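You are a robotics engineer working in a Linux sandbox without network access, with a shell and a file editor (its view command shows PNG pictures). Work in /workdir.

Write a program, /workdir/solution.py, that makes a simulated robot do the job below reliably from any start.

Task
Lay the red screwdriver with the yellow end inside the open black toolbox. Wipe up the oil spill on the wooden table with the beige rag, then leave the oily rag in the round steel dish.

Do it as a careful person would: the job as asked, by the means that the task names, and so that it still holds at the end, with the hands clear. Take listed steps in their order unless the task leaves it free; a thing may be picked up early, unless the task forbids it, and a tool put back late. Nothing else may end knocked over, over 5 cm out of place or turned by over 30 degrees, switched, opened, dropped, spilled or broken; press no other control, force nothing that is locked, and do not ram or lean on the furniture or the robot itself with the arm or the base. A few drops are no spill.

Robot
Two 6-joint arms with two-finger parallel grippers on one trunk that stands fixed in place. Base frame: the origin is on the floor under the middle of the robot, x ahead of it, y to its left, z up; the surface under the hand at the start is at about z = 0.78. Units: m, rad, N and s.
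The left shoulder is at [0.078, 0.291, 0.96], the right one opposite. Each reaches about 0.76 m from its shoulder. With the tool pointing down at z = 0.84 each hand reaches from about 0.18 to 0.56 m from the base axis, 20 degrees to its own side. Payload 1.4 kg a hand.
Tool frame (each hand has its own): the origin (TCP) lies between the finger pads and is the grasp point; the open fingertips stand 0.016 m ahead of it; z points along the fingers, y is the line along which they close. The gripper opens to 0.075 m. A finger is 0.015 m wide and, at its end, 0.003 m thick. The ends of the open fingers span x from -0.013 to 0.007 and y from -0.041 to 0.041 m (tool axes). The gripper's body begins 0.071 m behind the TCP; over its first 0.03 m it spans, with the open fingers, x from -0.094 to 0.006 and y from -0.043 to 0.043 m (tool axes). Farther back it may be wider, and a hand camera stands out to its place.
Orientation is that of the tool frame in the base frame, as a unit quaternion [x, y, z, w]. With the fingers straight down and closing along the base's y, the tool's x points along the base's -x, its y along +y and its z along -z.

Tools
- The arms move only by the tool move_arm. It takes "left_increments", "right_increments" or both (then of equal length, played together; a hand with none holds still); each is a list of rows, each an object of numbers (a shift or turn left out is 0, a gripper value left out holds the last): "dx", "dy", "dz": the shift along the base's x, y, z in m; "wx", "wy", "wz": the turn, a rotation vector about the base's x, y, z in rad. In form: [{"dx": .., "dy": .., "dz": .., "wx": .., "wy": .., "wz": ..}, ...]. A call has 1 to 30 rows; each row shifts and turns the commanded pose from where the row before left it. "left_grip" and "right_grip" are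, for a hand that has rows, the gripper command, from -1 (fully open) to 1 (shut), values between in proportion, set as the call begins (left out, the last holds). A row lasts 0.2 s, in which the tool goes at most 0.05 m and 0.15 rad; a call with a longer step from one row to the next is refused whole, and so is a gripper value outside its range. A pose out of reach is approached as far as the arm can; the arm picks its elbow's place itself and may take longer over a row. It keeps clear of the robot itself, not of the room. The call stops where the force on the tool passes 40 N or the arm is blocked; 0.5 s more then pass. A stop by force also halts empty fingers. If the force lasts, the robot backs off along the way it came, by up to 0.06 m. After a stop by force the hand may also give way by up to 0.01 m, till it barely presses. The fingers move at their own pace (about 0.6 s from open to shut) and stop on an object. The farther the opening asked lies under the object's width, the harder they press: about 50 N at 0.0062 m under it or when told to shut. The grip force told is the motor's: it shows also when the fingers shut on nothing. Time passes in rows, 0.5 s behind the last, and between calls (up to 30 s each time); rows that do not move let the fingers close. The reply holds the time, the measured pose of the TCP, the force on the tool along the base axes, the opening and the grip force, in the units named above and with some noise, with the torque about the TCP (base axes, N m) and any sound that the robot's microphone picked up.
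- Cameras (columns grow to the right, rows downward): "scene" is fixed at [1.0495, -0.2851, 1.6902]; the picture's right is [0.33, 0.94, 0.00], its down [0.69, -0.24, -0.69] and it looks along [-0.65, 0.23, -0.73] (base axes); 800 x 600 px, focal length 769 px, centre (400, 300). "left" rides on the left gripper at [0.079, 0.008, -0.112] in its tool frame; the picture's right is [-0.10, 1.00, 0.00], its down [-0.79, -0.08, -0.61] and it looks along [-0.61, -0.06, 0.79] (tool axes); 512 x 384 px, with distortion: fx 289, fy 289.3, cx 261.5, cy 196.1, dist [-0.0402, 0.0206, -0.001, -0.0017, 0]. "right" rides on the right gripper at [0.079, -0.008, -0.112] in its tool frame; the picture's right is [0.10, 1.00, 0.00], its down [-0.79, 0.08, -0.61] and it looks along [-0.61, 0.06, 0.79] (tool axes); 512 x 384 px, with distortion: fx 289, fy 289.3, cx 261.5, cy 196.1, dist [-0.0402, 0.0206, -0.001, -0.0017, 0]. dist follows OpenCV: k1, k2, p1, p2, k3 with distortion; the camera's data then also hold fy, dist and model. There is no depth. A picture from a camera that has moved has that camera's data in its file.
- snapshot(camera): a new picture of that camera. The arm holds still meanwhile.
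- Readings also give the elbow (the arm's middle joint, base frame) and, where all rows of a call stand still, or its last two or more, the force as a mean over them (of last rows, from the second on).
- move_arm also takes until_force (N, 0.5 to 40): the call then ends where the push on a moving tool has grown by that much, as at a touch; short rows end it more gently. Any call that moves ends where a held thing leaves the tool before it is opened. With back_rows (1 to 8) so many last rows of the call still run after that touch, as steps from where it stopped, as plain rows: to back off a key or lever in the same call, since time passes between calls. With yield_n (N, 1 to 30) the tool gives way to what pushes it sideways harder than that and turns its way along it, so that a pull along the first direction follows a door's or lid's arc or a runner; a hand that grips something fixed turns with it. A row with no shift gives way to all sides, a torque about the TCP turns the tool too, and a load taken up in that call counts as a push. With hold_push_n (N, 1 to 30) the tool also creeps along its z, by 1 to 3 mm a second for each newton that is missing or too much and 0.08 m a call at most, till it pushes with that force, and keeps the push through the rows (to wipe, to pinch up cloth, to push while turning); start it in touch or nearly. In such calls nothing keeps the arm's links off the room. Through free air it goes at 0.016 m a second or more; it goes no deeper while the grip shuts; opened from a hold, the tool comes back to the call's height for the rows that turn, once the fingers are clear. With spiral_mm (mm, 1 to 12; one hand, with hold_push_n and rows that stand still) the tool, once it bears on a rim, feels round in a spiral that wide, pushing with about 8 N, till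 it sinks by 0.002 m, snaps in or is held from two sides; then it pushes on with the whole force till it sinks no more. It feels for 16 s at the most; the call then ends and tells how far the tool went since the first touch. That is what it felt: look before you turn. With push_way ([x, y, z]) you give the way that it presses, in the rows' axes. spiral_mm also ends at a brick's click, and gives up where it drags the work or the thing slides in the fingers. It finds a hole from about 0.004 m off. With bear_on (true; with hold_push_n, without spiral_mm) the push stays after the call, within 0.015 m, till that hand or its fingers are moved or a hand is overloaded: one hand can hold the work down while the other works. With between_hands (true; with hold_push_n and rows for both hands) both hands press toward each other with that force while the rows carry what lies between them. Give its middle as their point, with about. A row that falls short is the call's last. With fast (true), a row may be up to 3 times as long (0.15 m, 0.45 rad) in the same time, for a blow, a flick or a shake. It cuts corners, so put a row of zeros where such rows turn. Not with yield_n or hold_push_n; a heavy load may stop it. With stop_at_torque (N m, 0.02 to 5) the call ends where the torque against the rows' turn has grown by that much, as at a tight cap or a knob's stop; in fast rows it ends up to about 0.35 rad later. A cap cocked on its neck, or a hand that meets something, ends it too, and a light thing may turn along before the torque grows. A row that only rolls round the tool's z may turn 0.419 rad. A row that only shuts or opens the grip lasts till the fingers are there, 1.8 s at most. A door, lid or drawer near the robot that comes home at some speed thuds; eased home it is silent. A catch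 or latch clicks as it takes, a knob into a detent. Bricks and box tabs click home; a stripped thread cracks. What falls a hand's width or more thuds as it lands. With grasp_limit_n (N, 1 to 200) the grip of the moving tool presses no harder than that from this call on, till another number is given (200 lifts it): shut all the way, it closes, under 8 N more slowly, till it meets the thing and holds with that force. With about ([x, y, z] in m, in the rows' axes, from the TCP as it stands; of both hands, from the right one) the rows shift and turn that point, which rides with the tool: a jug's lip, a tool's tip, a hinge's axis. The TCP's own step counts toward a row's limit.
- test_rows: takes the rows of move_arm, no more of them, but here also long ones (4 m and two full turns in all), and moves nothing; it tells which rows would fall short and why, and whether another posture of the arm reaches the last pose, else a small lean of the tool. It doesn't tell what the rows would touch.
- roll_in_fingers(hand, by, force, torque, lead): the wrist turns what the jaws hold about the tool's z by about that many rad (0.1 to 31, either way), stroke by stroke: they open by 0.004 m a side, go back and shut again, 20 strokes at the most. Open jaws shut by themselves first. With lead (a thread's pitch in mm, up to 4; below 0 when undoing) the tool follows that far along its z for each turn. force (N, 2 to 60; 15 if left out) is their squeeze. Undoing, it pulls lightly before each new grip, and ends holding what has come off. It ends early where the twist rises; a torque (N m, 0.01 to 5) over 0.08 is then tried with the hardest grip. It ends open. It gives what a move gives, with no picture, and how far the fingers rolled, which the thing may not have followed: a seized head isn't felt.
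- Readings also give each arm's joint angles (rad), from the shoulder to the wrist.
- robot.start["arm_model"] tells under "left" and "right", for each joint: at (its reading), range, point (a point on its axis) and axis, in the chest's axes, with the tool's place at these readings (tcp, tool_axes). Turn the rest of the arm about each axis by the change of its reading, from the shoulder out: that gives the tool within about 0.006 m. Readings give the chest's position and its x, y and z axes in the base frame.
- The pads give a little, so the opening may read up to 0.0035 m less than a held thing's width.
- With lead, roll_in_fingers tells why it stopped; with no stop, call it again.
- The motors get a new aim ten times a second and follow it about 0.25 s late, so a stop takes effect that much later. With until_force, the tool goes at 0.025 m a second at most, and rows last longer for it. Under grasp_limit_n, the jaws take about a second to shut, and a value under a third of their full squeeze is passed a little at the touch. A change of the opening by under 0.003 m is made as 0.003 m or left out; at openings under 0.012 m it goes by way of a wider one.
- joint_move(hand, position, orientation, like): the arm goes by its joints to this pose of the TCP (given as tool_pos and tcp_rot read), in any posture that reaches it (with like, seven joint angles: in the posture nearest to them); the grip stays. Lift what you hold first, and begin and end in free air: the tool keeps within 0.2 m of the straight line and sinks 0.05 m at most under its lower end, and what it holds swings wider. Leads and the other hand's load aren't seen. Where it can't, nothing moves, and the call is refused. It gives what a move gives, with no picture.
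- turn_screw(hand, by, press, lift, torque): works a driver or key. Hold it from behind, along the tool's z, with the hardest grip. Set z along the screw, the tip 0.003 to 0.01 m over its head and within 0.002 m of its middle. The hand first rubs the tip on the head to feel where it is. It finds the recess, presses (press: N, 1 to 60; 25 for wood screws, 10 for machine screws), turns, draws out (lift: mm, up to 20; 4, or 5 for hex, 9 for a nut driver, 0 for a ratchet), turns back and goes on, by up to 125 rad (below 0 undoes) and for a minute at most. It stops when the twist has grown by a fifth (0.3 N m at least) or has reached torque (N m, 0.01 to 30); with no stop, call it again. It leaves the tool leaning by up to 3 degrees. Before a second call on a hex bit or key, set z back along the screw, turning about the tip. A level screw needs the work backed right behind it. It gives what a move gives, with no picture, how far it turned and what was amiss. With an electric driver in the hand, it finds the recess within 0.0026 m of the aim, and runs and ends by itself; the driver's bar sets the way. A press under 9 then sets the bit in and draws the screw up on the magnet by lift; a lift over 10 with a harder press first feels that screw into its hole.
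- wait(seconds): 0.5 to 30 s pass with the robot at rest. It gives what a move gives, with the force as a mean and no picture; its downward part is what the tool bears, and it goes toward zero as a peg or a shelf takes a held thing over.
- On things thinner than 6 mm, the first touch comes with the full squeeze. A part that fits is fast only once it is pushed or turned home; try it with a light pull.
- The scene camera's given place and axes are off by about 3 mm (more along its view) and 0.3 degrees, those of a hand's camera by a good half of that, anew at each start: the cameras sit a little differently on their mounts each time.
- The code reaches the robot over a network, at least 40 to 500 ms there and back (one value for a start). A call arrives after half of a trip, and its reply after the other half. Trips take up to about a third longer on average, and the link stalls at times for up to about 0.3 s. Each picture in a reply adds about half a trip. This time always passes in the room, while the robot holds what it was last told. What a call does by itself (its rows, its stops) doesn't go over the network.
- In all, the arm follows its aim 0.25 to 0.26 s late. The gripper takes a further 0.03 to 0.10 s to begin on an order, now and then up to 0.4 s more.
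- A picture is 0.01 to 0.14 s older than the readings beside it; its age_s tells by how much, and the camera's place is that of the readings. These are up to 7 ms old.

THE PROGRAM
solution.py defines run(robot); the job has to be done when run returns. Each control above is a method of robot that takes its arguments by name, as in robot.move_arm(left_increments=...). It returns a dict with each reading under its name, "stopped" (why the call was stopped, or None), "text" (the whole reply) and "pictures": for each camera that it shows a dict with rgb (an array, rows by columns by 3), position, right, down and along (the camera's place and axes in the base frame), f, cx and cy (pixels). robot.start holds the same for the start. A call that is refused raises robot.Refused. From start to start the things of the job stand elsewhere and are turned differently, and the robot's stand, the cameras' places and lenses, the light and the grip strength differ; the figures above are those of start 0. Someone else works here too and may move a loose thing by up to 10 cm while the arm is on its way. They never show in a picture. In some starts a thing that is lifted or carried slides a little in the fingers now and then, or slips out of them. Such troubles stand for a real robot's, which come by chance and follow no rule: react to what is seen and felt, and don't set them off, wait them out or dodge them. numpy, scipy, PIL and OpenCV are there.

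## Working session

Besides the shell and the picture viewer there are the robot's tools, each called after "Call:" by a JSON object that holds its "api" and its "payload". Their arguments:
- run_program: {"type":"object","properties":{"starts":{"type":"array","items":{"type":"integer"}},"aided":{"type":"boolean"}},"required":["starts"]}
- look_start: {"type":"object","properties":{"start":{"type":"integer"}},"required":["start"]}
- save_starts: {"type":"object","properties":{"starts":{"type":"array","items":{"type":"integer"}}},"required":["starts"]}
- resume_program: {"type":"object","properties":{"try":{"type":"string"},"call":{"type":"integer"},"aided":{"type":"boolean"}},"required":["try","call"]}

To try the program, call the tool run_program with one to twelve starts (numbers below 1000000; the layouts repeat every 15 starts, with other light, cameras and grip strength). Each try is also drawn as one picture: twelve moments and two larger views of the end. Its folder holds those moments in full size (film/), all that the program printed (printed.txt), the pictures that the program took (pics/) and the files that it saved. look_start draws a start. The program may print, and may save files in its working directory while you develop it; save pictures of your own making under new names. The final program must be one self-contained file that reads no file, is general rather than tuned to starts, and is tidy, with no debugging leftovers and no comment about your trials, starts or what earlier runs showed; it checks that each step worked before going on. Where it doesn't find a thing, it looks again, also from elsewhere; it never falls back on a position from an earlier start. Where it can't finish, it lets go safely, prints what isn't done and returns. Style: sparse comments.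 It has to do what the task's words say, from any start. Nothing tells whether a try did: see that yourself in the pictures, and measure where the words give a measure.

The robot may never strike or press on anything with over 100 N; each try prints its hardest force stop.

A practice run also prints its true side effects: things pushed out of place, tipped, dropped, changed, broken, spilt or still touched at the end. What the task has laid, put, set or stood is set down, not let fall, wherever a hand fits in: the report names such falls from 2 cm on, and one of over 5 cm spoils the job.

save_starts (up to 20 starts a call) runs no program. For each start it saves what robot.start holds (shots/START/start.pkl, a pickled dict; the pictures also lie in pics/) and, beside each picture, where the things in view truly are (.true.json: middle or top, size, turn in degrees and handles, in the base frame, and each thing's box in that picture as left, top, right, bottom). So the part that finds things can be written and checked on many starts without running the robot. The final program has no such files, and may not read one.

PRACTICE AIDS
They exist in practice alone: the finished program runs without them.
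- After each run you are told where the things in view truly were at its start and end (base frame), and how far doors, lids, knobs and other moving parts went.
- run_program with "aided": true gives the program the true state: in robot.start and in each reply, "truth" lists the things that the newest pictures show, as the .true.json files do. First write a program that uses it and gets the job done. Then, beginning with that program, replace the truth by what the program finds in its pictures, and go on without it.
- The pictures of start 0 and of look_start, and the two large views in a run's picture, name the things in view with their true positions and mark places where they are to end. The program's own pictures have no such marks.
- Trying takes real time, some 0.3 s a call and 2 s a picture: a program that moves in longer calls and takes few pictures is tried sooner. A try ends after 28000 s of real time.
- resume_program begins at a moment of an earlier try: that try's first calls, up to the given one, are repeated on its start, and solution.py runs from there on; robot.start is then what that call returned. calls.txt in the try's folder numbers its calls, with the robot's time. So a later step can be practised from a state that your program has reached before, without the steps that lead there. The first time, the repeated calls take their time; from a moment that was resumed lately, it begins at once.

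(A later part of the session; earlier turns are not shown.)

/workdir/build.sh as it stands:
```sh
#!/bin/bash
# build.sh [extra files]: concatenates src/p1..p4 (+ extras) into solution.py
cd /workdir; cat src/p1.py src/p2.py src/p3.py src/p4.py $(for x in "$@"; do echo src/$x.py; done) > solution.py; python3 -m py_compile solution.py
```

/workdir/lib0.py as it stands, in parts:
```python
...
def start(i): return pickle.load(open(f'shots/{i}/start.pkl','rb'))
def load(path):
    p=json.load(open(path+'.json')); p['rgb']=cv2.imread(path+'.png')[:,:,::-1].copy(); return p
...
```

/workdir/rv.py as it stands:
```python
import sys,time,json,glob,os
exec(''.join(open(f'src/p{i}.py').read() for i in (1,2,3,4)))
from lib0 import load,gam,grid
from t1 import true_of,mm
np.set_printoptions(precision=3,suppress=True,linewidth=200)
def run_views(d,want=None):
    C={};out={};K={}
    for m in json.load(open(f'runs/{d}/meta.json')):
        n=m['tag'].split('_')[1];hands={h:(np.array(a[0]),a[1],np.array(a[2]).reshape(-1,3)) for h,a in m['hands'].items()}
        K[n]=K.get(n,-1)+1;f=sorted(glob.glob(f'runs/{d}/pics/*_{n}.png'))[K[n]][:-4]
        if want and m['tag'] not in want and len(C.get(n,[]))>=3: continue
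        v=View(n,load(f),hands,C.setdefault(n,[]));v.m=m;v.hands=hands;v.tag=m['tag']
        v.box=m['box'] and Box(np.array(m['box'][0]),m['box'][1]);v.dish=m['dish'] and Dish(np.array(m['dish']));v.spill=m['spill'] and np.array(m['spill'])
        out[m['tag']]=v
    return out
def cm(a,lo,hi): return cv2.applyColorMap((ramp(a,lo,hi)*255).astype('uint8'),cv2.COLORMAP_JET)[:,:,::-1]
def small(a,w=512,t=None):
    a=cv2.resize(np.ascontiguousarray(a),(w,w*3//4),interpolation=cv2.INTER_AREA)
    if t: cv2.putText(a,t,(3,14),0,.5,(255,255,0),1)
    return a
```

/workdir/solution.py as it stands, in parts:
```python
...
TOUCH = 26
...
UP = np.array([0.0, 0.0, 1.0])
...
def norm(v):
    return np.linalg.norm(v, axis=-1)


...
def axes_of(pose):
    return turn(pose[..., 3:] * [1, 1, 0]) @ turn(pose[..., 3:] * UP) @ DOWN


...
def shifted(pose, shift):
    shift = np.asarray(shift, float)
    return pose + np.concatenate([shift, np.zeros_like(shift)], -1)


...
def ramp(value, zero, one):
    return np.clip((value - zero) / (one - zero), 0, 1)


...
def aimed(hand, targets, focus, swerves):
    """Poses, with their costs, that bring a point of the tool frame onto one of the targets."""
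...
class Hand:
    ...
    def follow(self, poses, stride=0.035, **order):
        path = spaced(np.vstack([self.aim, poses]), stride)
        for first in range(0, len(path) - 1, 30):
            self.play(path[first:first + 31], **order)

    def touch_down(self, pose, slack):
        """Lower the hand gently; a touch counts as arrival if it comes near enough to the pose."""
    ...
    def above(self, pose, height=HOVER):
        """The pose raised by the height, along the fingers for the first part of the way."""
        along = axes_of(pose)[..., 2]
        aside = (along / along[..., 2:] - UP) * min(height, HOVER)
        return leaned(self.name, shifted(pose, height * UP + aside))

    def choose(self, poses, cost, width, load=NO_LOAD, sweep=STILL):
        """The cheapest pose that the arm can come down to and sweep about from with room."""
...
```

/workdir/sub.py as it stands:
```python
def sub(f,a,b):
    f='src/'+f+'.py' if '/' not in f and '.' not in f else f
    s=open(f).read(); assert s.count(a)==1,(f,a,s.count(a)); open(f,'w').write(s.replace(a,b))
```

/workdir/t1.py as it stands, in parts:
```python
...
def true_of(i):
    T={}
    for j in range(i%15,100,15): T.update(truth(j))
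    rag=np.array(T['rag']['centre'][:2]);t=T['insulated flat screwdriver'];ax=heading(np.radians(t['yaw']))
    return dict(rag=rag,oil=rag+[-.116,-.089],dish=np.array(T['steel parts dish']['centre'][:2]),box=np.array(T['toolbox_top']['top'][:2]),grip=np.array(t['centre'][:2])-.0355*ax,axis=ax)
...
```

Call:
{"api": "run_program", "payload": {"starts": [105,121,186,218,266,314,202,298], "aided": true}}

```text
start 105: the program ran to its end; ended at 209 s after 85 calls; force stops 0; side effects: rag is still touched; picture: runs/028_start105/film.png
truly, at the start (base frame, m): insulated flat screwdriver middle [0.287, -0.15, 0.792], turned 51.0 degrees; toolbox top [0.53, -0.44, 0.784], turned -180.0 degrees; rag middle [0.621, 0.144, 0.793], its own corners [[0.597, 0.082, 0.781], [0.498, 0.185, 0.794], [0.596, 0.165, 0.805], [0.755, 0.075, 0.781]], 27% lying open; parts dish top [0.274, 0.105, 0.794], turned 152.0 degrees; front-end toolbox latch middle [0.38, -0.235, 0.873], turned to 165.0 degrees (shut 0.0, open 165.0); steel parts dish middle [0.274, 0.105, 0.801], turned 152.0 degrees; small adjustable wrench middle [0.452, -0.249, 0.79], turned 90.0 degrees; large ratchet middle [0.49, -0.234, 0.798], turned -90.0 degrees; short extension bar middle [0.53, -0.215, 0.792], turned -90.0 degrees; teal flat screwdriver middle [0.556, -0.264, 0.792], turned -97.0 degrees; brown cross-head screwdriver middle [0.59, -0.265, 0.796], turned -90.0 degrees; small ratchet middle [0.624, -0.243, 0.795], turned -90.0 degrees; toolbox middle [0.526, -0.44, 0.855], turned -180.0 degrees
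truly, at the end (base frame, m): insulated flat screwdriver middle [0.287, -0.15, 0.792], turned 51.0 degrees; toolbox top [0.53, -0.44, 0.784], turned -180.0 degrees; rag middle [0.264, 0.102, 0.869], its own corners [[0.289, 0.12, 0.795], [0.206, 0.154, 0.855], [0.257, 0.111, 0.911], [0.288, 0.042, 0.823]], 11% lying open; parts dish top [0.274, 0.105, 0.794], turned 152.0 degrees; steel parts dish middle [0.274, 0.105, 0.801], turned 152.0 degrees; front-end toolbox latch middle [0.38, -0.235, 0.873], turned to 165.0 degrees (shut 0.0, open 165.0); small adjustable wrench middle [0.452, -0.249, 0.79], turned 90.0 degrees; large ratchet middle [0.49, -0.234, 0.798], turned -90.0 degrees; toolbox middle [0.526, -0.44, 0.855], turned -180.0 degrees; short extension bar middle [0.53, -0.215, 0.792], turned -90.0 degrees; teal flat screwdriver middle [0.556, -0.264, 0.792], turned -97.0 degrees; large adjustable wrench middle [0.519, -0.479, 0.794], turned -94.0 degrees; brown cross-head screwdriver middle [0.59, -0.265, 0.796], turned -90.0 degrees; small ratchet middle [0.624, -0.243, 0.795], turned -90.0 degrees; large adjustable wrench worm middle [0.501, -0.596, 0.796], turned to 1858.1 degrees (shut 0.0, open 2555.0); large adjustable wrench jaw middle [0.48, -0.624, 0.796], slid to 0.032 (shut 0.0, open 0.044)
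truly, parts that move: front-end toolbox latch turns from 0 (shut) to 165 (open) degrees: 165 at the start, 165 to 165 on the way, 165 at the end; large adjustable wrench worm turns from 0 (shut) to 2555 (open) degrees: 1858.1 at the start, 1858.1 to 1858.1 on the way, 1858.1 at the end; large adjustable wrench jaw slides from 0 (shut) to 44 (open) mm: 32 at the start, 32 to 32 on the way, 32 at the end; medium adjustable wrench jaw slides from 0 (shut) to 35 (open) mm: 20.8 at the start, 20.8 to 20.8 on the way, 20.8 at the end; toolbox lid turns from 0 (shut) to 112 (open) degrees: 112 at the start, 112 to 112 on the way, 112 at the end; carrying handle turns from 0 (shut) to 90 (open) degrees: 0 at the start, 0 to 0 on the way, 0 at the end; medium adjustable wrench worm turns from 0 (shut) to 2555 (open) degrees: 1509.7 at the start, 1509.7 to 1509.7 on the way, 1509.7 at the end; large ratchet lever turns from -25 (shut) to 25 (open) degrees: 25 at the start, 25 to 25 on the way, 25 at the end
calls 85 cpu 13

start 121: the program ran to its end; ended at 193 s after 88 calls; force stops 0; side effects: rag is still touched; picture: runs/028_start121/film.png
truly, at the start (base frame, m): insulated flat screwdriver middle [0.272, -0.192, 0.792], turned -146.0 degrees; toolbox top [0.53, -0.29, 0.784], turned -180.0 degrees; rag middle [0.621, 0.293, 0.793], its own corners [[0.597, 0.232, 0.781], [0.498, 0.335, 0.794], [0.596, 0.315, 0.805], [0.755, 0.224, 0.781]], 27% lying open; parts dish top [0.368, 0.306, 0.794], turned 89.0 degrees; front-end toolbox latch middle [0.38, -0.085, 0.873], turned to 165.0 degrees (shut 0.0, open 165.0); steel parts dish middle [0.368, 0.306, 0.801], turned 89.0 degrees; small adjustable wrench middle [0.452, -0.1, 0.79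], turned 90.0 degrees; small adjustable wrench worm middle [0.457, -0.037, 0.79], turned to 1161.3 degrees (shut 0.0, open 2555.0); small adjustable wrench jaw middle [0.461, -0.02, 0.791], slid to 0.0107 (shut 0.0, open 0.023); large ratchet middle [0.49, -0.084, 0.798], turned -90.0 degrees; large ratchet lever middle [0.503, -0.169, 0.803], turned to 25.0 degrees (shut -25.0, open 25.0); short extension bar middle [0.53, -0.065, 0.792], turned -90.0 degrees; teal flat screwdriver middle [0.555, -0.114, 0.792], turned -97.0 degrees; toolbox middle [0.526, -0.29, 0.855], turned -180.0 degrees; brown cross-head screwdriver middle [0.59, -0.115, 0.796], turned -90.0 degrees; small ratchet middle [0.624, -0.093, 0.795], turned -90.0 degrees
truly, at the end (base frame, m): insulated flat screwdriver middle [0.272, -0.192, 0.792], turned -146.0 degrees; toolbox top [0.53, -0.29, 0.784], turned -180.0 degrees; rag middle [0.37, 0.31, 0.86], its own corners [[0.359, 0.283, 0.802], [0.333, 0.358, 0.843], [0.362, 0.309, 0.898], [0.409, 0.264, 0.796]], 9% lying open; parts dish top [0.368, 0.306, 0.794], turned 89.0 degrees; steel parts dish middle [0.368, 0.306, 0.801], turned 89.0 degrees; chair-end toolbox latch middle [0.38, -0.495, 0.873], turned to 165.0 degrees (shut 0.0, open 165.0); toolbox middle [0.526, -0.29, 0.855], turned -180.0 degrees; large adjustable wrench middle [0.518, -0.33, 0.794], turned -94.0 degrees; large ratchet lever middle [0.503, -0.169, 0.803], turned to 25.0 degrees (shut -25.0, open 25.0); small adjustable wrench middle [0.452, -0.1, 0.79], turned 90.0 degrees; small adjustable wrench jaw middle [0.461, -0.02, 0.791], slid to 0.0107 (shut 0.0, open 0.023); large ratchet middle [0.49, -0.084, 0.798], turned -90.0 degrees; small adjustable wrench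 worm middle [0.457, -0.037, 0.79], turned to 1161.3 degrees (shut 0.0, open 2555.0); medium adjustable wrench middle [0.601, -0.345, 0.792], turned -93.0 degrees; medium adjustable wrench jaw middle [0.576, -0.462, 0.794], slid to 0.0208 (shut 0.0, open 0.035); medium adjustable wrench worm middle [0.588, -0.438, 0.793], turned to 1509.7 degrees (shut 0.0, open 2555.0)
truly, parts that move: front-end toolbox latch turns from 0 (shut) to 165 (open) degrees: 165 at the start, 165 to 165 on the way, 165 at the end; small adjustable wrench worm turns from 0 (shut) to 2555 (open) degrees: 1161.3 at the start, 1161.3 to 1161.3 on the way, 1161.3 at the end; small adjustable wrench jaw slides from 0 (shut) to 23 (open) mm: 10.7 at the start, 10.7 to 10.7 on the way, 10.7 at the end; large ratchet lever turns from -25 (shut) to 25 (open) degrees: 25 at the start, 25 to 25 on the way, 25 at the end; medium adjustable wrench jaw slides from 0 (shut) to 35 (open) mm: 20.8 at the start, 20.8 to 20.8 on the way, 20.8 at the end; medium adjustable wrench worm turns from 0 (shut) to 2555 (open) degrees: 1509.7 at the start, 1509.7 to 1509.7 on the way, 1509.7 at the end; chair-end toolbox latch turns from 0 (shut) to 165 (open) degrees: 165 at the start, 165 to 165 on the way, 165 at the end; toolbox lid turns from 0 (shut) to 112 (open) degrees: 112 at the start, 112 to 112 on the way, 112 at the end
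calls 88 cpu 13

start 186: the program ran to its end; ended at 194 s after 89 calls; force stops 0; side effects: rag is still touched; picture: runs/028_start186/film.png
truly, at the start (base frame, m): insulated flat screwdriver middle [0.283, -0.231, 0.792], turned 163.0 degrees; toolbox top [0.53, -0.44, 0.784], turned -180.0 degrees; rag middle [0.621, 0.144, 0.793], its own corners [[0.597, 0.082, 0.781], [0.498, 0.185, 0.794], [0.596, 0.165, 0.805], [0.755, 0.075, 0.781]], 27% lying open; parts dish top [0.305, 0.172, 0.794], turned -110.0 degrees; front-end toolbox latch middle [0.38, -0.235, 0.873], turned to 165.0 degrees (shut 0.0, open 165.0); steel parts dish middle [0.305, 0.172, 0.801], turned -110.0 degrees; small adjustable wrench jaw middle [0.461, -0.169, 0.791], slid to 0.0107 (shut 0.0, open 0.023); small adjustable wrench middle [0.452, -0.249, 0.79], turned 90.0 degrees; large ratchet middle [0.49, -0.234, 0.798], turned -90.0 degrees; short extension bar middle [0.53, -0.215, 0.792], turned -90.0 degrees; teal flat screwdriver middle [0.556, -0.264, 0.792], turned -97.0 degrees; brown cross-head screwdriver middle [0.59, -0.265, 0.796], turned -90.0 degrees; small ratchet middle [0.624, -0.243, 0.795], turned -90.0 degrees; toolbox middle [0.526, -0.44, 0.855], turned -180.0 degrees; large adjustable wrench middle [0.519, -0.479, 0.794], turned -94.0 degrees
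truly, at the end (base frame, m): insulated flat screwdriver middle [0.283, -0.231, 0.792], turned 163.0 degrees; toolbox top [0.53, -0.44, 0.784], turned -180.0 degrees; rag middle [0.3, 0.174, 0.862], its own corners [[0.257, 0.19, 0.795], [0.254, 0.199, 0.837], [0.294, 0.178, 0.899], [0.292, 0.154, 0.8]], 8% lying open; parts dish top [0.305, 0.172, 0.794], turned -110.0 degrees; steel parts dish middle [0.305, 0.172, 0.801], turned -110.0 degrees; front-end toolbox latch middle [0.38, -0.235, 0.873], turned to 165.0 degrees (shut 0.0, open 165.0); small adjustable wrench middle [0.452, -0.249, 0.79], turned 90.0 degrees; large ratchet middle [0.49, -0.234, 0.798], turned -90.0 degrees; small adjustable wrench jaw middle [0.461, -0.169, 0.791], slid to 0.0107 (shut 0.0, open 0.023); toolbox middle [0.526, -0.44, 0.855], turned -180.0 degrees; short extension bar middle [0.53, -0.215, 0.792], turned -90.0 degrees; teal flat screwdriver middle [0.556, -0.264, 0.792], turned -97.0 degrees; large adjustable wrench middle [0.519, -0.479, 0.794], turned -94.0 degrees; brown cross-head screwdriver middle [0.59, -0.265, 0.796], turned -90.0 degrees; small ratchet middle [0.624, -0.243, 0.795], turned -90.0 degrees; large adjustable wrench worm middle [0.501, -0.596, 0.796], turned to 1858.1 degrees (shut 0.0, open 2555.0)
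truly, parts that move: front-end toolbox latch turns from 0 (shut) to 165 (open) degrees: 165 at the start, 165 to 165 on the way, 165 at the end; small adjustable wrench jaw slides from 0 (shut) to 23 (open) mm: 10.7 at the start, 10.7 to 10.7 on the way, 10.7 at the end; large adjustable wrench worm turns from 0 (shut) to 2555 (open) degrees: 1858.1 at the start, 1858.1 to 1858.1 on the way, 1858.1 at the end; large adjustable wrench jaw slides from 0 (shut) to 44 (open) mm: 32 at the start, 32 to 32 on the way, 32 at the end; medium adjustable wrench worm turns from 0 (shut) to 2555 (open) degrees: 1509.7 at the start, 1509.7 to 1509.7 on the way, 1509.7 at the end; medium adjustable wrench jaw slides from 0 (shut) to 35 (open) mm: 20.8 at the start, 20.8 to 20.8 on the way, 20.8 at the end; toolbox lid turns from 0 (shut) to 112 (open) degrees: 112 at the start, 112 to 112 on the way, 112 at the end; large ratchet lever turns from -25 (shut) to 25 (open) degrees: 25 at the start, 25 to 25 on the way, 25 at the end
calls 89 cpu 13

start 218: the program ran to its end; ended at 204 s after 89 calls; force stops 0; side effects: rag is still touched; picture: runs/028_start218/film.png
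truly, at the start (base frame, m): insulated flat screwdriver middle [0.29, -0.219, 0.792], turned -82.0 degrees; toolbox top [0.53, -0.39, 0.784], turned -180.0 degrees; rag middle [0.621, 0.194, 0.793], its own corners [[0.597, 0.132, 0.781], [0.498, 0.235, 0.794], [0.596, 0.215, 0.805], [0.755, 0.125, 0.781]], 27% lying open; parts dish top [0.263, 0.077, 0.794], turned 92.0 degrees; front-end toolbox latch middle [0.38, -0.185, 0.873], turned to 165.0 degrees (shut 0.0, open 165.0); steel parts dish middle [0.263, 0.077, 0.801], turned 92.0 degrees; small adjustable wrench worm middle [0.457, -0.137, 0.79], turned to 1161.3 degrees (shut 0.0, open 2555.0); small adjustable wrench jaw middle [0.461, -0.119, 0.791], slid to 0.0107 (shut 0.0, open 0.023); small adjustable wrench middle [0.452, -0.199, 0.79], turned 90.0 degrees; large ratchet middle [0.49, -0.184, 0.798], turned -90.0 degrees; short extension bar middle [0.53, -0.165, 0.792], turned -90.0 degrees; large ratchet lever middle [0.503, -0.269, 0.803], turned to 25.0 degrees (shut -25.0, open 25.0); teal flat screwdriver middle [0.556, -0.214, 0.792], turned -97.0 degrees; brown cross-head screwdriver middle [0.59, -0.215, 0.796], turned -90.0 degrees; small ratchet middle [0.624, -0.193, 0.795], turned -90.0 degrees; toolbox middle [0.526, -0.39, 0.855], turned -180.0 degrees
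truly, at the end (base frame, m): insulated flat screwdriver middle [0.29, -0.219, 0.792], turned -82.0 degrees; toolbox top [0.53, -0.39, 0.784], turned -180.0 degrees; rag middle [0.261, 0.079, 0.871], its own corners [[0.292, 0.072, 0.798], [0.246, 0.126, 0.851], [0.253, 0.086, 0.906], [0.231, 0.022, 0.804]], 9% lying open; parts dish top [0.263, 0.077, 0.794], turned 92.0 degrees; steel parts dish middle [0.263, 0.077, 0.801], turned 92.0 degrees; front-end toolbox latch middle [0.38, -0.185, 0.873], turned to 165.0 degrees (shut 0.0, open 165.0); small adjustable wrench middle [0.452, -0.199, 0.79], turned 90.0 degrees; large ratchet lever middle [0.503, -0.269, 0.803], turned to 25.0 degrees (shut -25.0, open 25.0); toolbox middle [0.526, -0.39, 0.855], turned -180.0 degrees; large ratchet middle [0.49, -0.184, 0.798], turned -90.0 degrees; small adjustable wrench worm middle [0.457, -0.137, 0.79], turned to 1161.3 degrees (shut 0.0, open 2555.0); small adjustable wrench jaw middle [0.461, -0.119, 0.791], slid to 0.0107 (shut 0.0, open 0.023); large adjustable wrench middle [0.519, -0.429, 0.794], turned -94.0 degrees; short extension bar middle [0.53, -0.165, 0.792], turned -90.0 degrees; teal flat screwdriver middle [0.556, -0.214, 0.792], turned -97.0 degrees; brown cross-head screwdriver middle [0.59, -0.215, 0.796], turned -90.0 degrees
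truly, parts that move: front-end toolbox latch turns from 0 (shut) to 165 (open) degrees: 165 at the start, 165 to 165 on the way, 165 at the end; small adjustable wrench worm turns from 0 (shut) to 2555 (open) degrees: 1161.3 at the start, 1161.3 to 1161.3 on the way, 1161.3 at the end; small adjustable wrench jaw slides from 0 (shut) to 23 (open) mm: 10.7 at the start, 10.7 to 10.7 on the way, 10.7 at the end; large ratchet lever turns from -25 (shut) to 25 (open) degrees: 25 at the start, 25 to 25 on the way, 25 at the end; toolbox lid turns from 0 (shut) to 112 (open) degrees: 112 at the start, 112 to 112 on the way, 112 at the end; large adjustable wrench worm turns from 0 (shut) to 2555 (open) degrees: 1858.1 at the start, 1858.1 to 1858.1 on the way, 1858.1 at the end; large adjustable wrench jaw slides from 0 (shut) to 44 (open) mm: 32 at the start, 32 to 32 on the way, 32 at the end; chair-end toolbox latch turns from 0 (shut) to 165 (open) degrees: 165 at the start, 165 to 165 on the way, 165 at the end
calls 89 cpu 14

start 266: the program ran to its end; ended at 228 s after 85 calls; force stops 0; side effects: rag is still touched; picture: runs/028_start266/film.png
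truly, at the start (base frame, m): insulated flat screwdriver middle [0.316, -0.248, 0.792], turned 66.0 degrees; toolbox top [0.53, -0.39, 0.784], turned -180.0 degrees; rag middle [0.621, 0.194, 0.793], its own corners [[0.597, 0.132, 0.781], [0.498, 0.235, 0.794], [0.596, 0.215, 0.805], [0.755, 0.125, 0.781]], 27% lying open; parts dish top [0.32, 0.071, 0.794], turned -152.0 degrees; front-end toolbox latch middle [0.38, -0.185, 0.873], turned to 165.0 degrees (shut 0.0, open 165.0); steel parts dish middle [0.32, 0.071, 0.801], turned -152.0 degrees; small adjustable wrench middle [0.452, -0.199, 0.79], turned 90.0 degrees; small adjustable wrench worm middle [0.457, -0.137, 0.79], turned to 1161.3 degrees (shut 0.0, open 2555.0); small adjustable wrench jaw middle [0.461, -0.119, 0.791], slid to 0.0107 (shut 0.0, open 0.023); large ratchet middle [0.49, -0.184, 0.798], turned -90.0 degrees; short extension bar middle [0.53, -0.165, 0.792], turned -90.0 degrees; teal flat screwdriver middle [0.556, -0.214, 0.792], turned -97.0 degrees; brown cross-head screwdriver middle [0.59, -0.215, 0.796], turned -90.0 degrees; toolbox middle [0.526, -0.39, 0.855], turned -180.0 degrees; small ratchet middle [0.624, -0.193, 0.795], turned -90.0 degrees; large adjustable wrench middle [0.519, -0.429, 0.794], turned -94.0 degrees
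truly, at the end (base frame, m): insulated flat screwdriver middle [0.316, -0.248, 0.792], turned 66.0 degrees; toolbox top [0.53, -0.39, 0.784], turned -180.0 degrees; rag middle [0.32, 0.072, 0.864], its own corners [[0.314, 0.072, 0.795], [0.298, 0.125, 0.837], [0.31, 0.078, 0.901], [0.309, 0.016, 0.797]], 9% lying open; parts dish top [0.32, 0.071, 0.794], turned -152.0 degrees; steel parts dish middle [0.32, 0.071, 0.801], turned -152.0 degrees; front-end toolbox latch middle [0.38, -0.185, 0.873], turned to 165.0 degrees (shut 0.0, open 165.0); small adjustable wrench jaw middle [0.461, -0.119, 0.791], slid to 0.0107 (shut 0.0, open 0.023); small adjustable wrench worm middle [0.457, -0.137, 0.79], turned to 1161.3 degrees (shut 0.0, open 2555.0); small adjustable wrench middle [0.452, -0.199, 0.79], turned 90.0 degrees; toolbox middle [0.526, -0.39, 0.855], turned -180.0 degrees; large ratchet middle [0.49, -0.184, 0.798], turned -90.0 degrees; short extension bar middle [0.53, -0.165, 0.792], turned -90.0 degrees; large adjustable wrench middle [0.519, -0.429, 0.794], turned -94.0 degrees; teal flat screwdriver middle [0.556, -0.214, 0.792], turned -97.0 degrees; brown cross-head screwdriver middle [0.59, -0.215, 0.796], turned -90.0 degrees; large adjustable wrench worm middle [0.501, -0.546, 0.796], turned to 1858.1 degrees (shut 0.0, open 2555.0)
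truly, parts that move: front-end toolbox latch turns from 0 (shut) to 165 (open) degrees: 165 at the start, 165 to 165 on the way, 165 at the end; small adjustable wrench worm turns from 0 (shut) to 2555 (open) degrees: 1161.3 at the start, 1161.3 to 1161.3 on the way, 1161.3 at the end; small adjustable wrench jaw slides from 0 (shut) to 23 (open) mm: 10.7 at the start, 10.7 to 10.7 on the way, 10.7 at the end; large adjustable wrench worm turns from 0 (shut) to 2555 (open) degrees: 1858.1 at the start, 1858.1 to 1858.1 on the way, 1858.1 at the end; large adjustable wrench jaw slides from 0 (shut) to 44 (open) mm: 32 at the start, 32 to 32 on the way, 32 at the end; medium adjustable wrench worm turns from 0 (shut) to 2555 (open) degrees: 1509.7 at the start, 1509.7 to 1509.7 on the way, 1509.7 at the end; medium adjustable wrench jaw slides from 0 (shut) to 35 (open) mm: 20.8 at the start, 20.8 to 20.8 on the way, 20.8 at the end; toolbox lid turns from 0 (shut) to 112 (open) degrees: 112 at the start, 112 to 112 on the way, 112 at the end
calls 85 cpu 13

start 314: the program ran to its end; ended at 216 s after 85 calls; force stops 0; side effects: rag is still touched; picture: runs/028_start314/film.png
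truly, at the start (base frame, m): insulated flat screwdriver middle [0.337, -0.172, 0.792], turned 151.0 degrees; toolbox top [0.58, -0.34, 0.784], turned -180.0 degrees; rag middle [0.671, 0.243, 0.793], its own corners [[0.647, 0.182, 0.781], [0.548, 0.285, 0.794], [0.646, 0.265, 0.805], [0.805, 0.174, 0.781]], 27% lying open; parts dish top [0.373, 0.199, 0.794], turned -24.0 degrees; front-end toolbox latch middle [0.43, -0.135, 0.873], turned to 165.0 degrees (shut 0.0, open 165.0); steel parts dish middle [0.373, 0.199, 0.801], turned -24.0 degrees; small adjustable wrench middle [0.502, -0.15, 0.79], turned 90.0 degrees; small adjustable wrench worm middle [0.507, -0.087, 0.79], turned to 1161.3 degrees (shut 0.0, open 2555.0); small adjustable wrench jaw middle [0.511, -0.07, 0.791], slid to 0.0107 (shut 0.0, open 0.023); large ratchet middle [0.54, -0.134, 0.798], turned -90.0 degrees; short extension bar middle [0.58, -0.115, 0.792], turned -90.0 degrees; teal flat screwdriver middle [0.605, -0.164, 0.792], turned -97.0 degrees; brown cross-head screwdriver middle [0.64, -0.165, 0.796], turned -90.0 degrees; toolbox middle [0.576, -0.34, 0.855], turned -180.0 degrees; small ratchet middle [0.674, -0.143, 0.795], turned -90.0 degrees; large adjustable wrench middle [0.568, -0.38, 0.794], turned -94.0 degrees
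truly, at the end (base frame, m): insulated flat screwdriver middle [0.337, -0.172, 0.792], turned 151.0 degrees; toolbox top [0.58, -0.34, 0.784], turned -180.0 degrees; rag middle [0.367, 0.201, 0.861], its own corners [[0.328, 0.232, 0.795], [0.328, 0.246, 0.854], [0.365, 0.203, 0.902], [0.375, 0.175, 0.799]], 9% lying open; parts dish top [0.373, 0.199, 0.794], turned -24.0 degrees; steel parts dish middle [0.373, 0.199, 0.801], turned -24.0 degrees; front-end toolbox latch middle [0.43, -0.135, 0.873], turned to 165.0 degrees (shut 0.0, open 165.0); small adjustable wrench jaw middle [0.511, -0.07, 0.791], slid to 0.0107 (shut 0.0, open 0.023); small adjustable wrench worm middle [0.507, -0.087, 0.79], turned to 1161.3 degrees (shut 0.0, open 2555.0); toolbox middle [0.576, -0.34, 0.855], turned -180.0 degrees; small adjustable wrench middle [0.502, -0.15, 0.79], turned 90.0 degrees; large adjustable wrench middle [0.568, -0.38, 0.794], turned -94.0 degrees; large ratchet middle [0.54, -0.134, 0.798], turned -90.0 degrees; short extension bar middle [0.58, -0.115, 0.792], turned -90.0 degrees; large adjustable wrench worm middle [0.551, -0.496, 0.796], turned to 1858.1 degrees (shut 0.0, open 2555.0); large adjustable wrench jaw middle [0.529, -0.524, 0.796], slid to 0.032 (shut 0.0, open 0.044); teal flat screwdriver middle [0.605, -0.164, 0.792], turned -97.0 degrees
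truly, parts that move: front-end toolbox latch turns from 0 (shut) to 165 (open) degrees: 165 at the start, 165 to 165 on the way, 165 at the end; small adjustable wrench worm turns from 0 (shut) to 2555 (open) degrees: 1161.3 at the start, 1161.3 to 1161.3 on the way, 1161.3 at the end; small adjustable wrench jaw slides from 0 (shut) to 23 (open) mm: 10.7 at the start, 10.7 to 10.7 on the way, 10.7 at the end; large adjustable wrench worm turns from 0 (shut) to 2555 (open) degrees: 1858.1 at the start, 1858.1 to 1858.1 on the way, 1858.1 at the end; large adjustable wrench jaw slides from 0 (shut) to 44 (open) mm: 32 at the start, 32 to 32 on the way, 32 at the end; medium adjustable wrench jaw slides from 0 (shut) to 35 (open) mm: 20.8 at the start, 20.8 to 20.8 on the way, 20.8 at the end; medium adjustable wrench worm turns from 0 (shut) to 2555 (open) degrees: 1509.7 at the start, 1509.7 to 1509.7 on the way, 1509.7 at the end; toolbox lid turns from 0 (shut) to 112 (open) degrees: 112 at the start, 112 to 112 on the way, 112 at the end
calls 85 cpu 13

start 202: the program ran to its end; ended at 212 s after 87 calls; force stops 0; side effects: rag is still touched; picture: runs/028_start202/film.png
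truly, at the start (base frame, m): insulated flat screwdriver middle [0.22, -0.158, 0.792], turned 146.0 degrees; toolbox top [0.48, -0.29, 0.784], turned -180.0 degrees; rag middle [0.571, 0.293, 0.793], its own corners [[0.547, 0.232, 0.781], [0.448, 0.335, 0.794], [0.546, 0.315, 0.805], [0.705, 0.224, 0.781]], 27% lying open; parts dish top [0.234, 0.189, 0.794], turned 118.0 degrees; steel parts dish middle [0.234, 0.189, 0.801], turned 118.0 degrees; chair-end toolbox latch middle [0.33, -0.495, 0.873], turned to 165.0 degrees (shut 0.0, open 165.0); large adjustable wrench middle [0.468, -0.33, 0.794], turned -94.0 degrees; toolbox middle [0.476, -0.29, 0.855], turned -180.0 degrees; front-end toolbox latch middle [0.33, -0.085, 0.873], turned to 165.0 degrees (shut 0.0, open 165.0); large adjustable wrench jaw middle [0.429, -0.474, 0.796], slid to 0.032 (shut 0.0, open 0.044); large adjustable wrench worm middle [0.451, -0.446, 0.796], turned to 1858.1 degrees (shut 0.0, open 2555.0); large ratchet lever middle [0.453, -0.169, 0.803], turned to 25.0 degrees (shut -25.0, open 25.0); small adjustable wrench middle [0.402, -0.1, 0.79], turned 90.0 degrees; large ratchet middle [0.44, -0.084, 0.798], turned -90.0 degrees; small adjustable wrench worm middle [0.407, -0.037, 0.79], turned to 1161.3 degrees (shut 0.0, open 2555.0); small adjustable wrench jaw middle [0.411, -0.02, 0.791], slid to 0.0107 (shut 0.0, open 0.023)
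truly, at the end (base frame, m): insulated flat screwdriver middle [0.22, -0.158, 0.792], turned 146.0 degrees; toolbox top [0.48, -0.29, 0.784], turned -180.0 degrees; rag middle [0.243, 0.205, 0.869], its own corners [[0.247, 0.235, 0.796], [0.295, 0.216, 0.819], [0.246, 0.21, 0.928], [0.216, 0.178, 0.795]], 10% lying open; parts dish top [0.234, 0.189, 0.794], turned 118.0 degrees; steel parts dish middle [0.234, 0.189, 0.801], turned 118.0 degrees; chair-end toolbox latch middle [0.33, -0.495, 0.873], turned to 165.0 degrees (shut 0.0, open 165.0); front-end toolbox latch middle [0.33, -0.085, 0.873], turned to 165.0 degrees (shut 0.0, open 165.0); toolbox middle [0.476, -0.29, 0.855], turned -180.0 degrees; large adjustable wrench middle [0.468, -0.33, 0.794], turned -94.0 degrees; large ratchet lever middle [0.453, -0.169, 0.803], turned to 25.0 degrees (shut -25.0, open 25.0); large adjustable wrench worm middle [0.451, -0.446, 0.796], turned to 1858.1 degrees (shut 0.0, open 2555.0); small adjustable wrench jaw middle [0.411, -0.02, 0.791], slid to 0.0107 (shut 0.0, open 0.023); large adjustable wrench jaw middle [0.429, -0.474, 0.796], slid to 0.032 (shut 0.0, open 0.044); small adjustable wrench worm middle [0.407, -0.037, 0.79], turned to 1161.3 degrees (shut 0.0, open 2555.0); small adjustable wrench middle [0.402, -0.1, 0.79], turned 90.0 degrees; large ratchet middle [0.44, -0.084, 0.798], turned -90.0 degrees
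truly, parts that move: chair-end toolbox latch turns from 0 (shut) to 165 (open) degrees: 165 at the start, 165 to 165 on the way, 165 at the end; front-end toolbox latch turns from 0 (shut) to 165 (open) degrees: 165 at the start, 165 to 165 on the way, 165 at the end; large adjustable wrench jaw slides from 0 (shut) to 44 (open) mm: 32 at the start, 32 to 32 on the way, 32 at the end; large adjustable wrench worm turns from 0 (shut) to 2555 (open) degrees: 1858.1 at the start, 1858.1 to 1858.1 on the way, 1858.1 at the end; large ratchet lever turns from -25 (shut) to 25 (open) degrees: 25 at the start, 25 to 25 on the way, 25 at the end; small adjustable wrench worm turns from 0 (shut) to 2555 (open) degrees: 1161.3 at the start, 1161.3 to 1161.3 on the way, 1161.3 at the end; small adjustable wrench jaw slides from 0 (shut) to 23 (open) mm: 10.7 at the start, 10.7 to 10.7 on the way, 10.7 at the end; medium adjustable wrench jaw slides from 0 (shut) to 35 (open) mm: 20.8 at the start, 20.8 to 20.8 on the way, 20.8 at the end
calls 87 cpu 14

start 298: the program ran to its end; ended at 202 s after 86 calls; force stops 0; side effects: rag is still touched; picture: runs/028_start298/film.png
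truly, at the start (base frame, m): insulated flat screwdriver middle [0.391, -0.181, 0.792], turned -102.0 degrees; toolbox top [0.63, -0.34, 0.784], turned -180.0 degrees; rag middle [0.721, 0.244, 0.793], its own corners [[0.697, 0.182, 0.781], [0.598, 0.285, 0.794], [0.696, 0.265, 0.805], [0.855, 0.175, 0.781]], 27% lying open; parts dish top [0.422, 0.244, 0.794], turned 136.0 degrees; front-end toolbox latch middle [0.48, -0.135, 0.873], turned to 165.0 degrees (shut 0.0, open 165.0); steel parts dish middle [0.422, 0.244, 0.801], turned 136.0 degrees; small adjustable wrench middle [0.552, -0.149, 0.79], turned 90.0 degrees; large ratchet middle [0.59, -0.134, 0.798], turned -90.0 degrees; short extension bar middle [0.63, -0.115, 0.792], turned -90.0 degrees; teal flat screwdriver middle [0.655, -0.164, 0.792], turned -97.0 degrees; toolbox middle [0.626, -0.34, 0.855], turned -180.0 degrees; brown cross-head screwdriver middle [0.69, -0.165, 0.796], turned -90.0 degrees
truly, at the end (base frame, m): insulated flat screwdriver middle [0.391, -0.181, 0.792], turned -102.0 degrees; toolbox top [0.63, -0.34, 0.784], turned -180.0 degrees; rag middle [0.424, 0.248, 0.876], its own corners [[0.43, 0.241, 0.796], [0.373, 0.282, 0.889], [0.42, 0.248, 0.917], [0.438, 0.251, 0.795]], 9% lying open; parts dish top [0.422, 0.244, 0.794], turned 136.0 degrees; steel parts dish middle [0.422, 0.244, 0.801], turned 136.0 degrees; front-end toolbox latch middle [0.48, -0.135, 0.873], turned to 165.0 degrees (shut 0.0, open 165.0); chair-end toolbox latch middle [0.48, -0.545, 0.873], turned to 165.0 degrees (shut 0.0, open 165.0); small adjustable wrench middle [0.552, -0.149, 0.79], turned 90.0 degrees; toolbox middle [0.626, -0.34, 0.855], turned -180.0 degrees; large adjustable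 wrench middle [0.619, -0.379, 0.794], turned -94.0 degrees; large ratchet middle [0.59, -0.134, 0.798], turned -90.0 degrees; large adjustable wrench jaw middle [0.58, -0.524, 0.796], slid to 0.032 (shut 0.0, open 0.044); large adjustable wrench worm middle [0.601, -0.496, 0.796], turned to 1858.1 degrees (shut 0.0, open 2555.0); short extension bar middle [0.63, -0.115, 0.792], turned -90.0 degrees
truly, parts that move: front-end toolbox latch turns from 0 (shut) to 165 (open) degrees: 165 at the start, 165 to 165 on the way, 165 at the end; chair-end toolbox latch turns from 0 (shut) to 165 (open) degrees: 165 at the start, 165 to 165 on the way, 165 at the end; large adjustable wrench jaw slides from 0 (shut) to 44 (open) mm: 32 at the start, 32 to 32 on the way, 32 at the end; large adjustable wrench worm turns from 0 (shut) to 2555 (open) degrees: 1858.1 at the start, 1858.1 to 1858.1 on the way, 1858.1 at the end; medium adjustable wrench worm turns from 0 (shut) to 2555 (open) degrees: 1509.7 at the start, 1509.7 to 1509.7 on the way, 1509.7 at the end; medium adjustable wrench jaw slides from 0 (shut) to 35 (open) mm: 20.8 at the start, 20.8 to 20.8 on the way, 20.8 at the end; toolbox lid turns from 0 (shut) to 112 (open) degrees: 112 at the start, 112 to 112 on the way, 112 at the end; small adjustable wrench worm turns from 0 (shut) to 2555 (open) degrees: 1161.3 at the start, 1161.3 to 1161.3 on the way, 1161.3 at the end
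calls 86 cpu 13
```

```bash
cd /workdir && cp final_v1.py solution.py; cat > z7.py <<'E'
from rv import *
import re
R={}
for d in sys.argv[1:]:
    s=int(re.search(r'start(\d+)',d).group(1))
    for r in json.load(open(d+'/res.json')):
        if 'rag' not in r: continue
        c=np.array(r['steel parts dish']['centre'][:2]) if 'steel parts dish' in r else true_of(s)['dish']
        g=r['rag'];P=np.vstack([g['corners'],g['own_corners']]);q=norm(P[:,:2]-c);i=q.argmax();o=q[4:].argmax()
        R.setdefault(r['name'],[]).append(f"{s}: m{norm(np.array(g['centre'][:2])-c)*1000:2.0f} r{q[i]*1000:3.0f} z{P[q>.075,2].min(initial=.9)*1000-780:3.0f} c{o}")
for k in sorted(R): print(k,' | '.join(R[k]))
E
python z7.py runs/028_*
```

```text
A 105: m10 r103 z  1 c1 | 121: m 3 r 83 z 33 c1 | 186: m 2 r 87 z 51 c3 | 202: m15 r 69 z120 c1 | 218: m 3 r 81 z 56 c3 | 266: m 9 r119 z  1 c3 | 298: m 9 r 84 z 50 c1 | 314: m 3 r 70 z120 c1
B 105: m10 r103 z 28 c1 | 121: m 4 r 85 z 38 c1 | 186: m 3 r 73 z120 c0 | 202: m18 r 71 z120 c1 | 218: m 2 r 84 z 44 c3 | 266: m 6 r 82 z 56 c3 | 298: m 6 r 83 z 44 c1 | 314: m 4 r 95 z 36 c1
C 105: m 8 r 98 z 19 c1 | 121: m 4 r 68 z120 c1 | 186: m 1 r 95 z 55 c3 | 202: m30 r124 z  6 c1 | 218: m 4 r103 z 37 c1 | 266: m 6 r 82 z 52 c3 | 298: m 4 r 80 z 47 c1 | 314: m 1 r 67 z120 c1
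D 105: m 8 r102 z 31 c1 | 121: m 3 r 84 z 32 c1 | 186: m 2 r103 z 33 c1 | 202: m32 r120 z  7 c1 | 218: m 3 r102 z 34 c1 | 266: m 4 r 79 z 46 c3 | 298: m 3 r 79 z 48 c1 | 314: m 3 r 93 z 36 c1
E 105: m 9 r104 z 31 c1 | 121: m 6 r 83 z 38 c1 | 186: m 4 r 99 z 22 c1 | 202: m17 r 76 z 48 c1 | 218: m 3 r100 z 37 c1 | 266: m 0 r 91 z 36 c1 | 298: m 2 r 84 z 46 c1 | 314: m 4 r 83 z 33 c1
F 105: m11 r 98 z  7 c3 | 121: m 5 r 82 z 36 c1 | 186: m 6 r 87 z 19 c1 | 202: m13 r 69 z120 c1 | 218: m 4 r104 z 23 c1 | 266: m 3 r 79 z 28 c1 | 298: m 6 r 82 z 45 c1 | 314: m 4 r 84 z 36 c1
```

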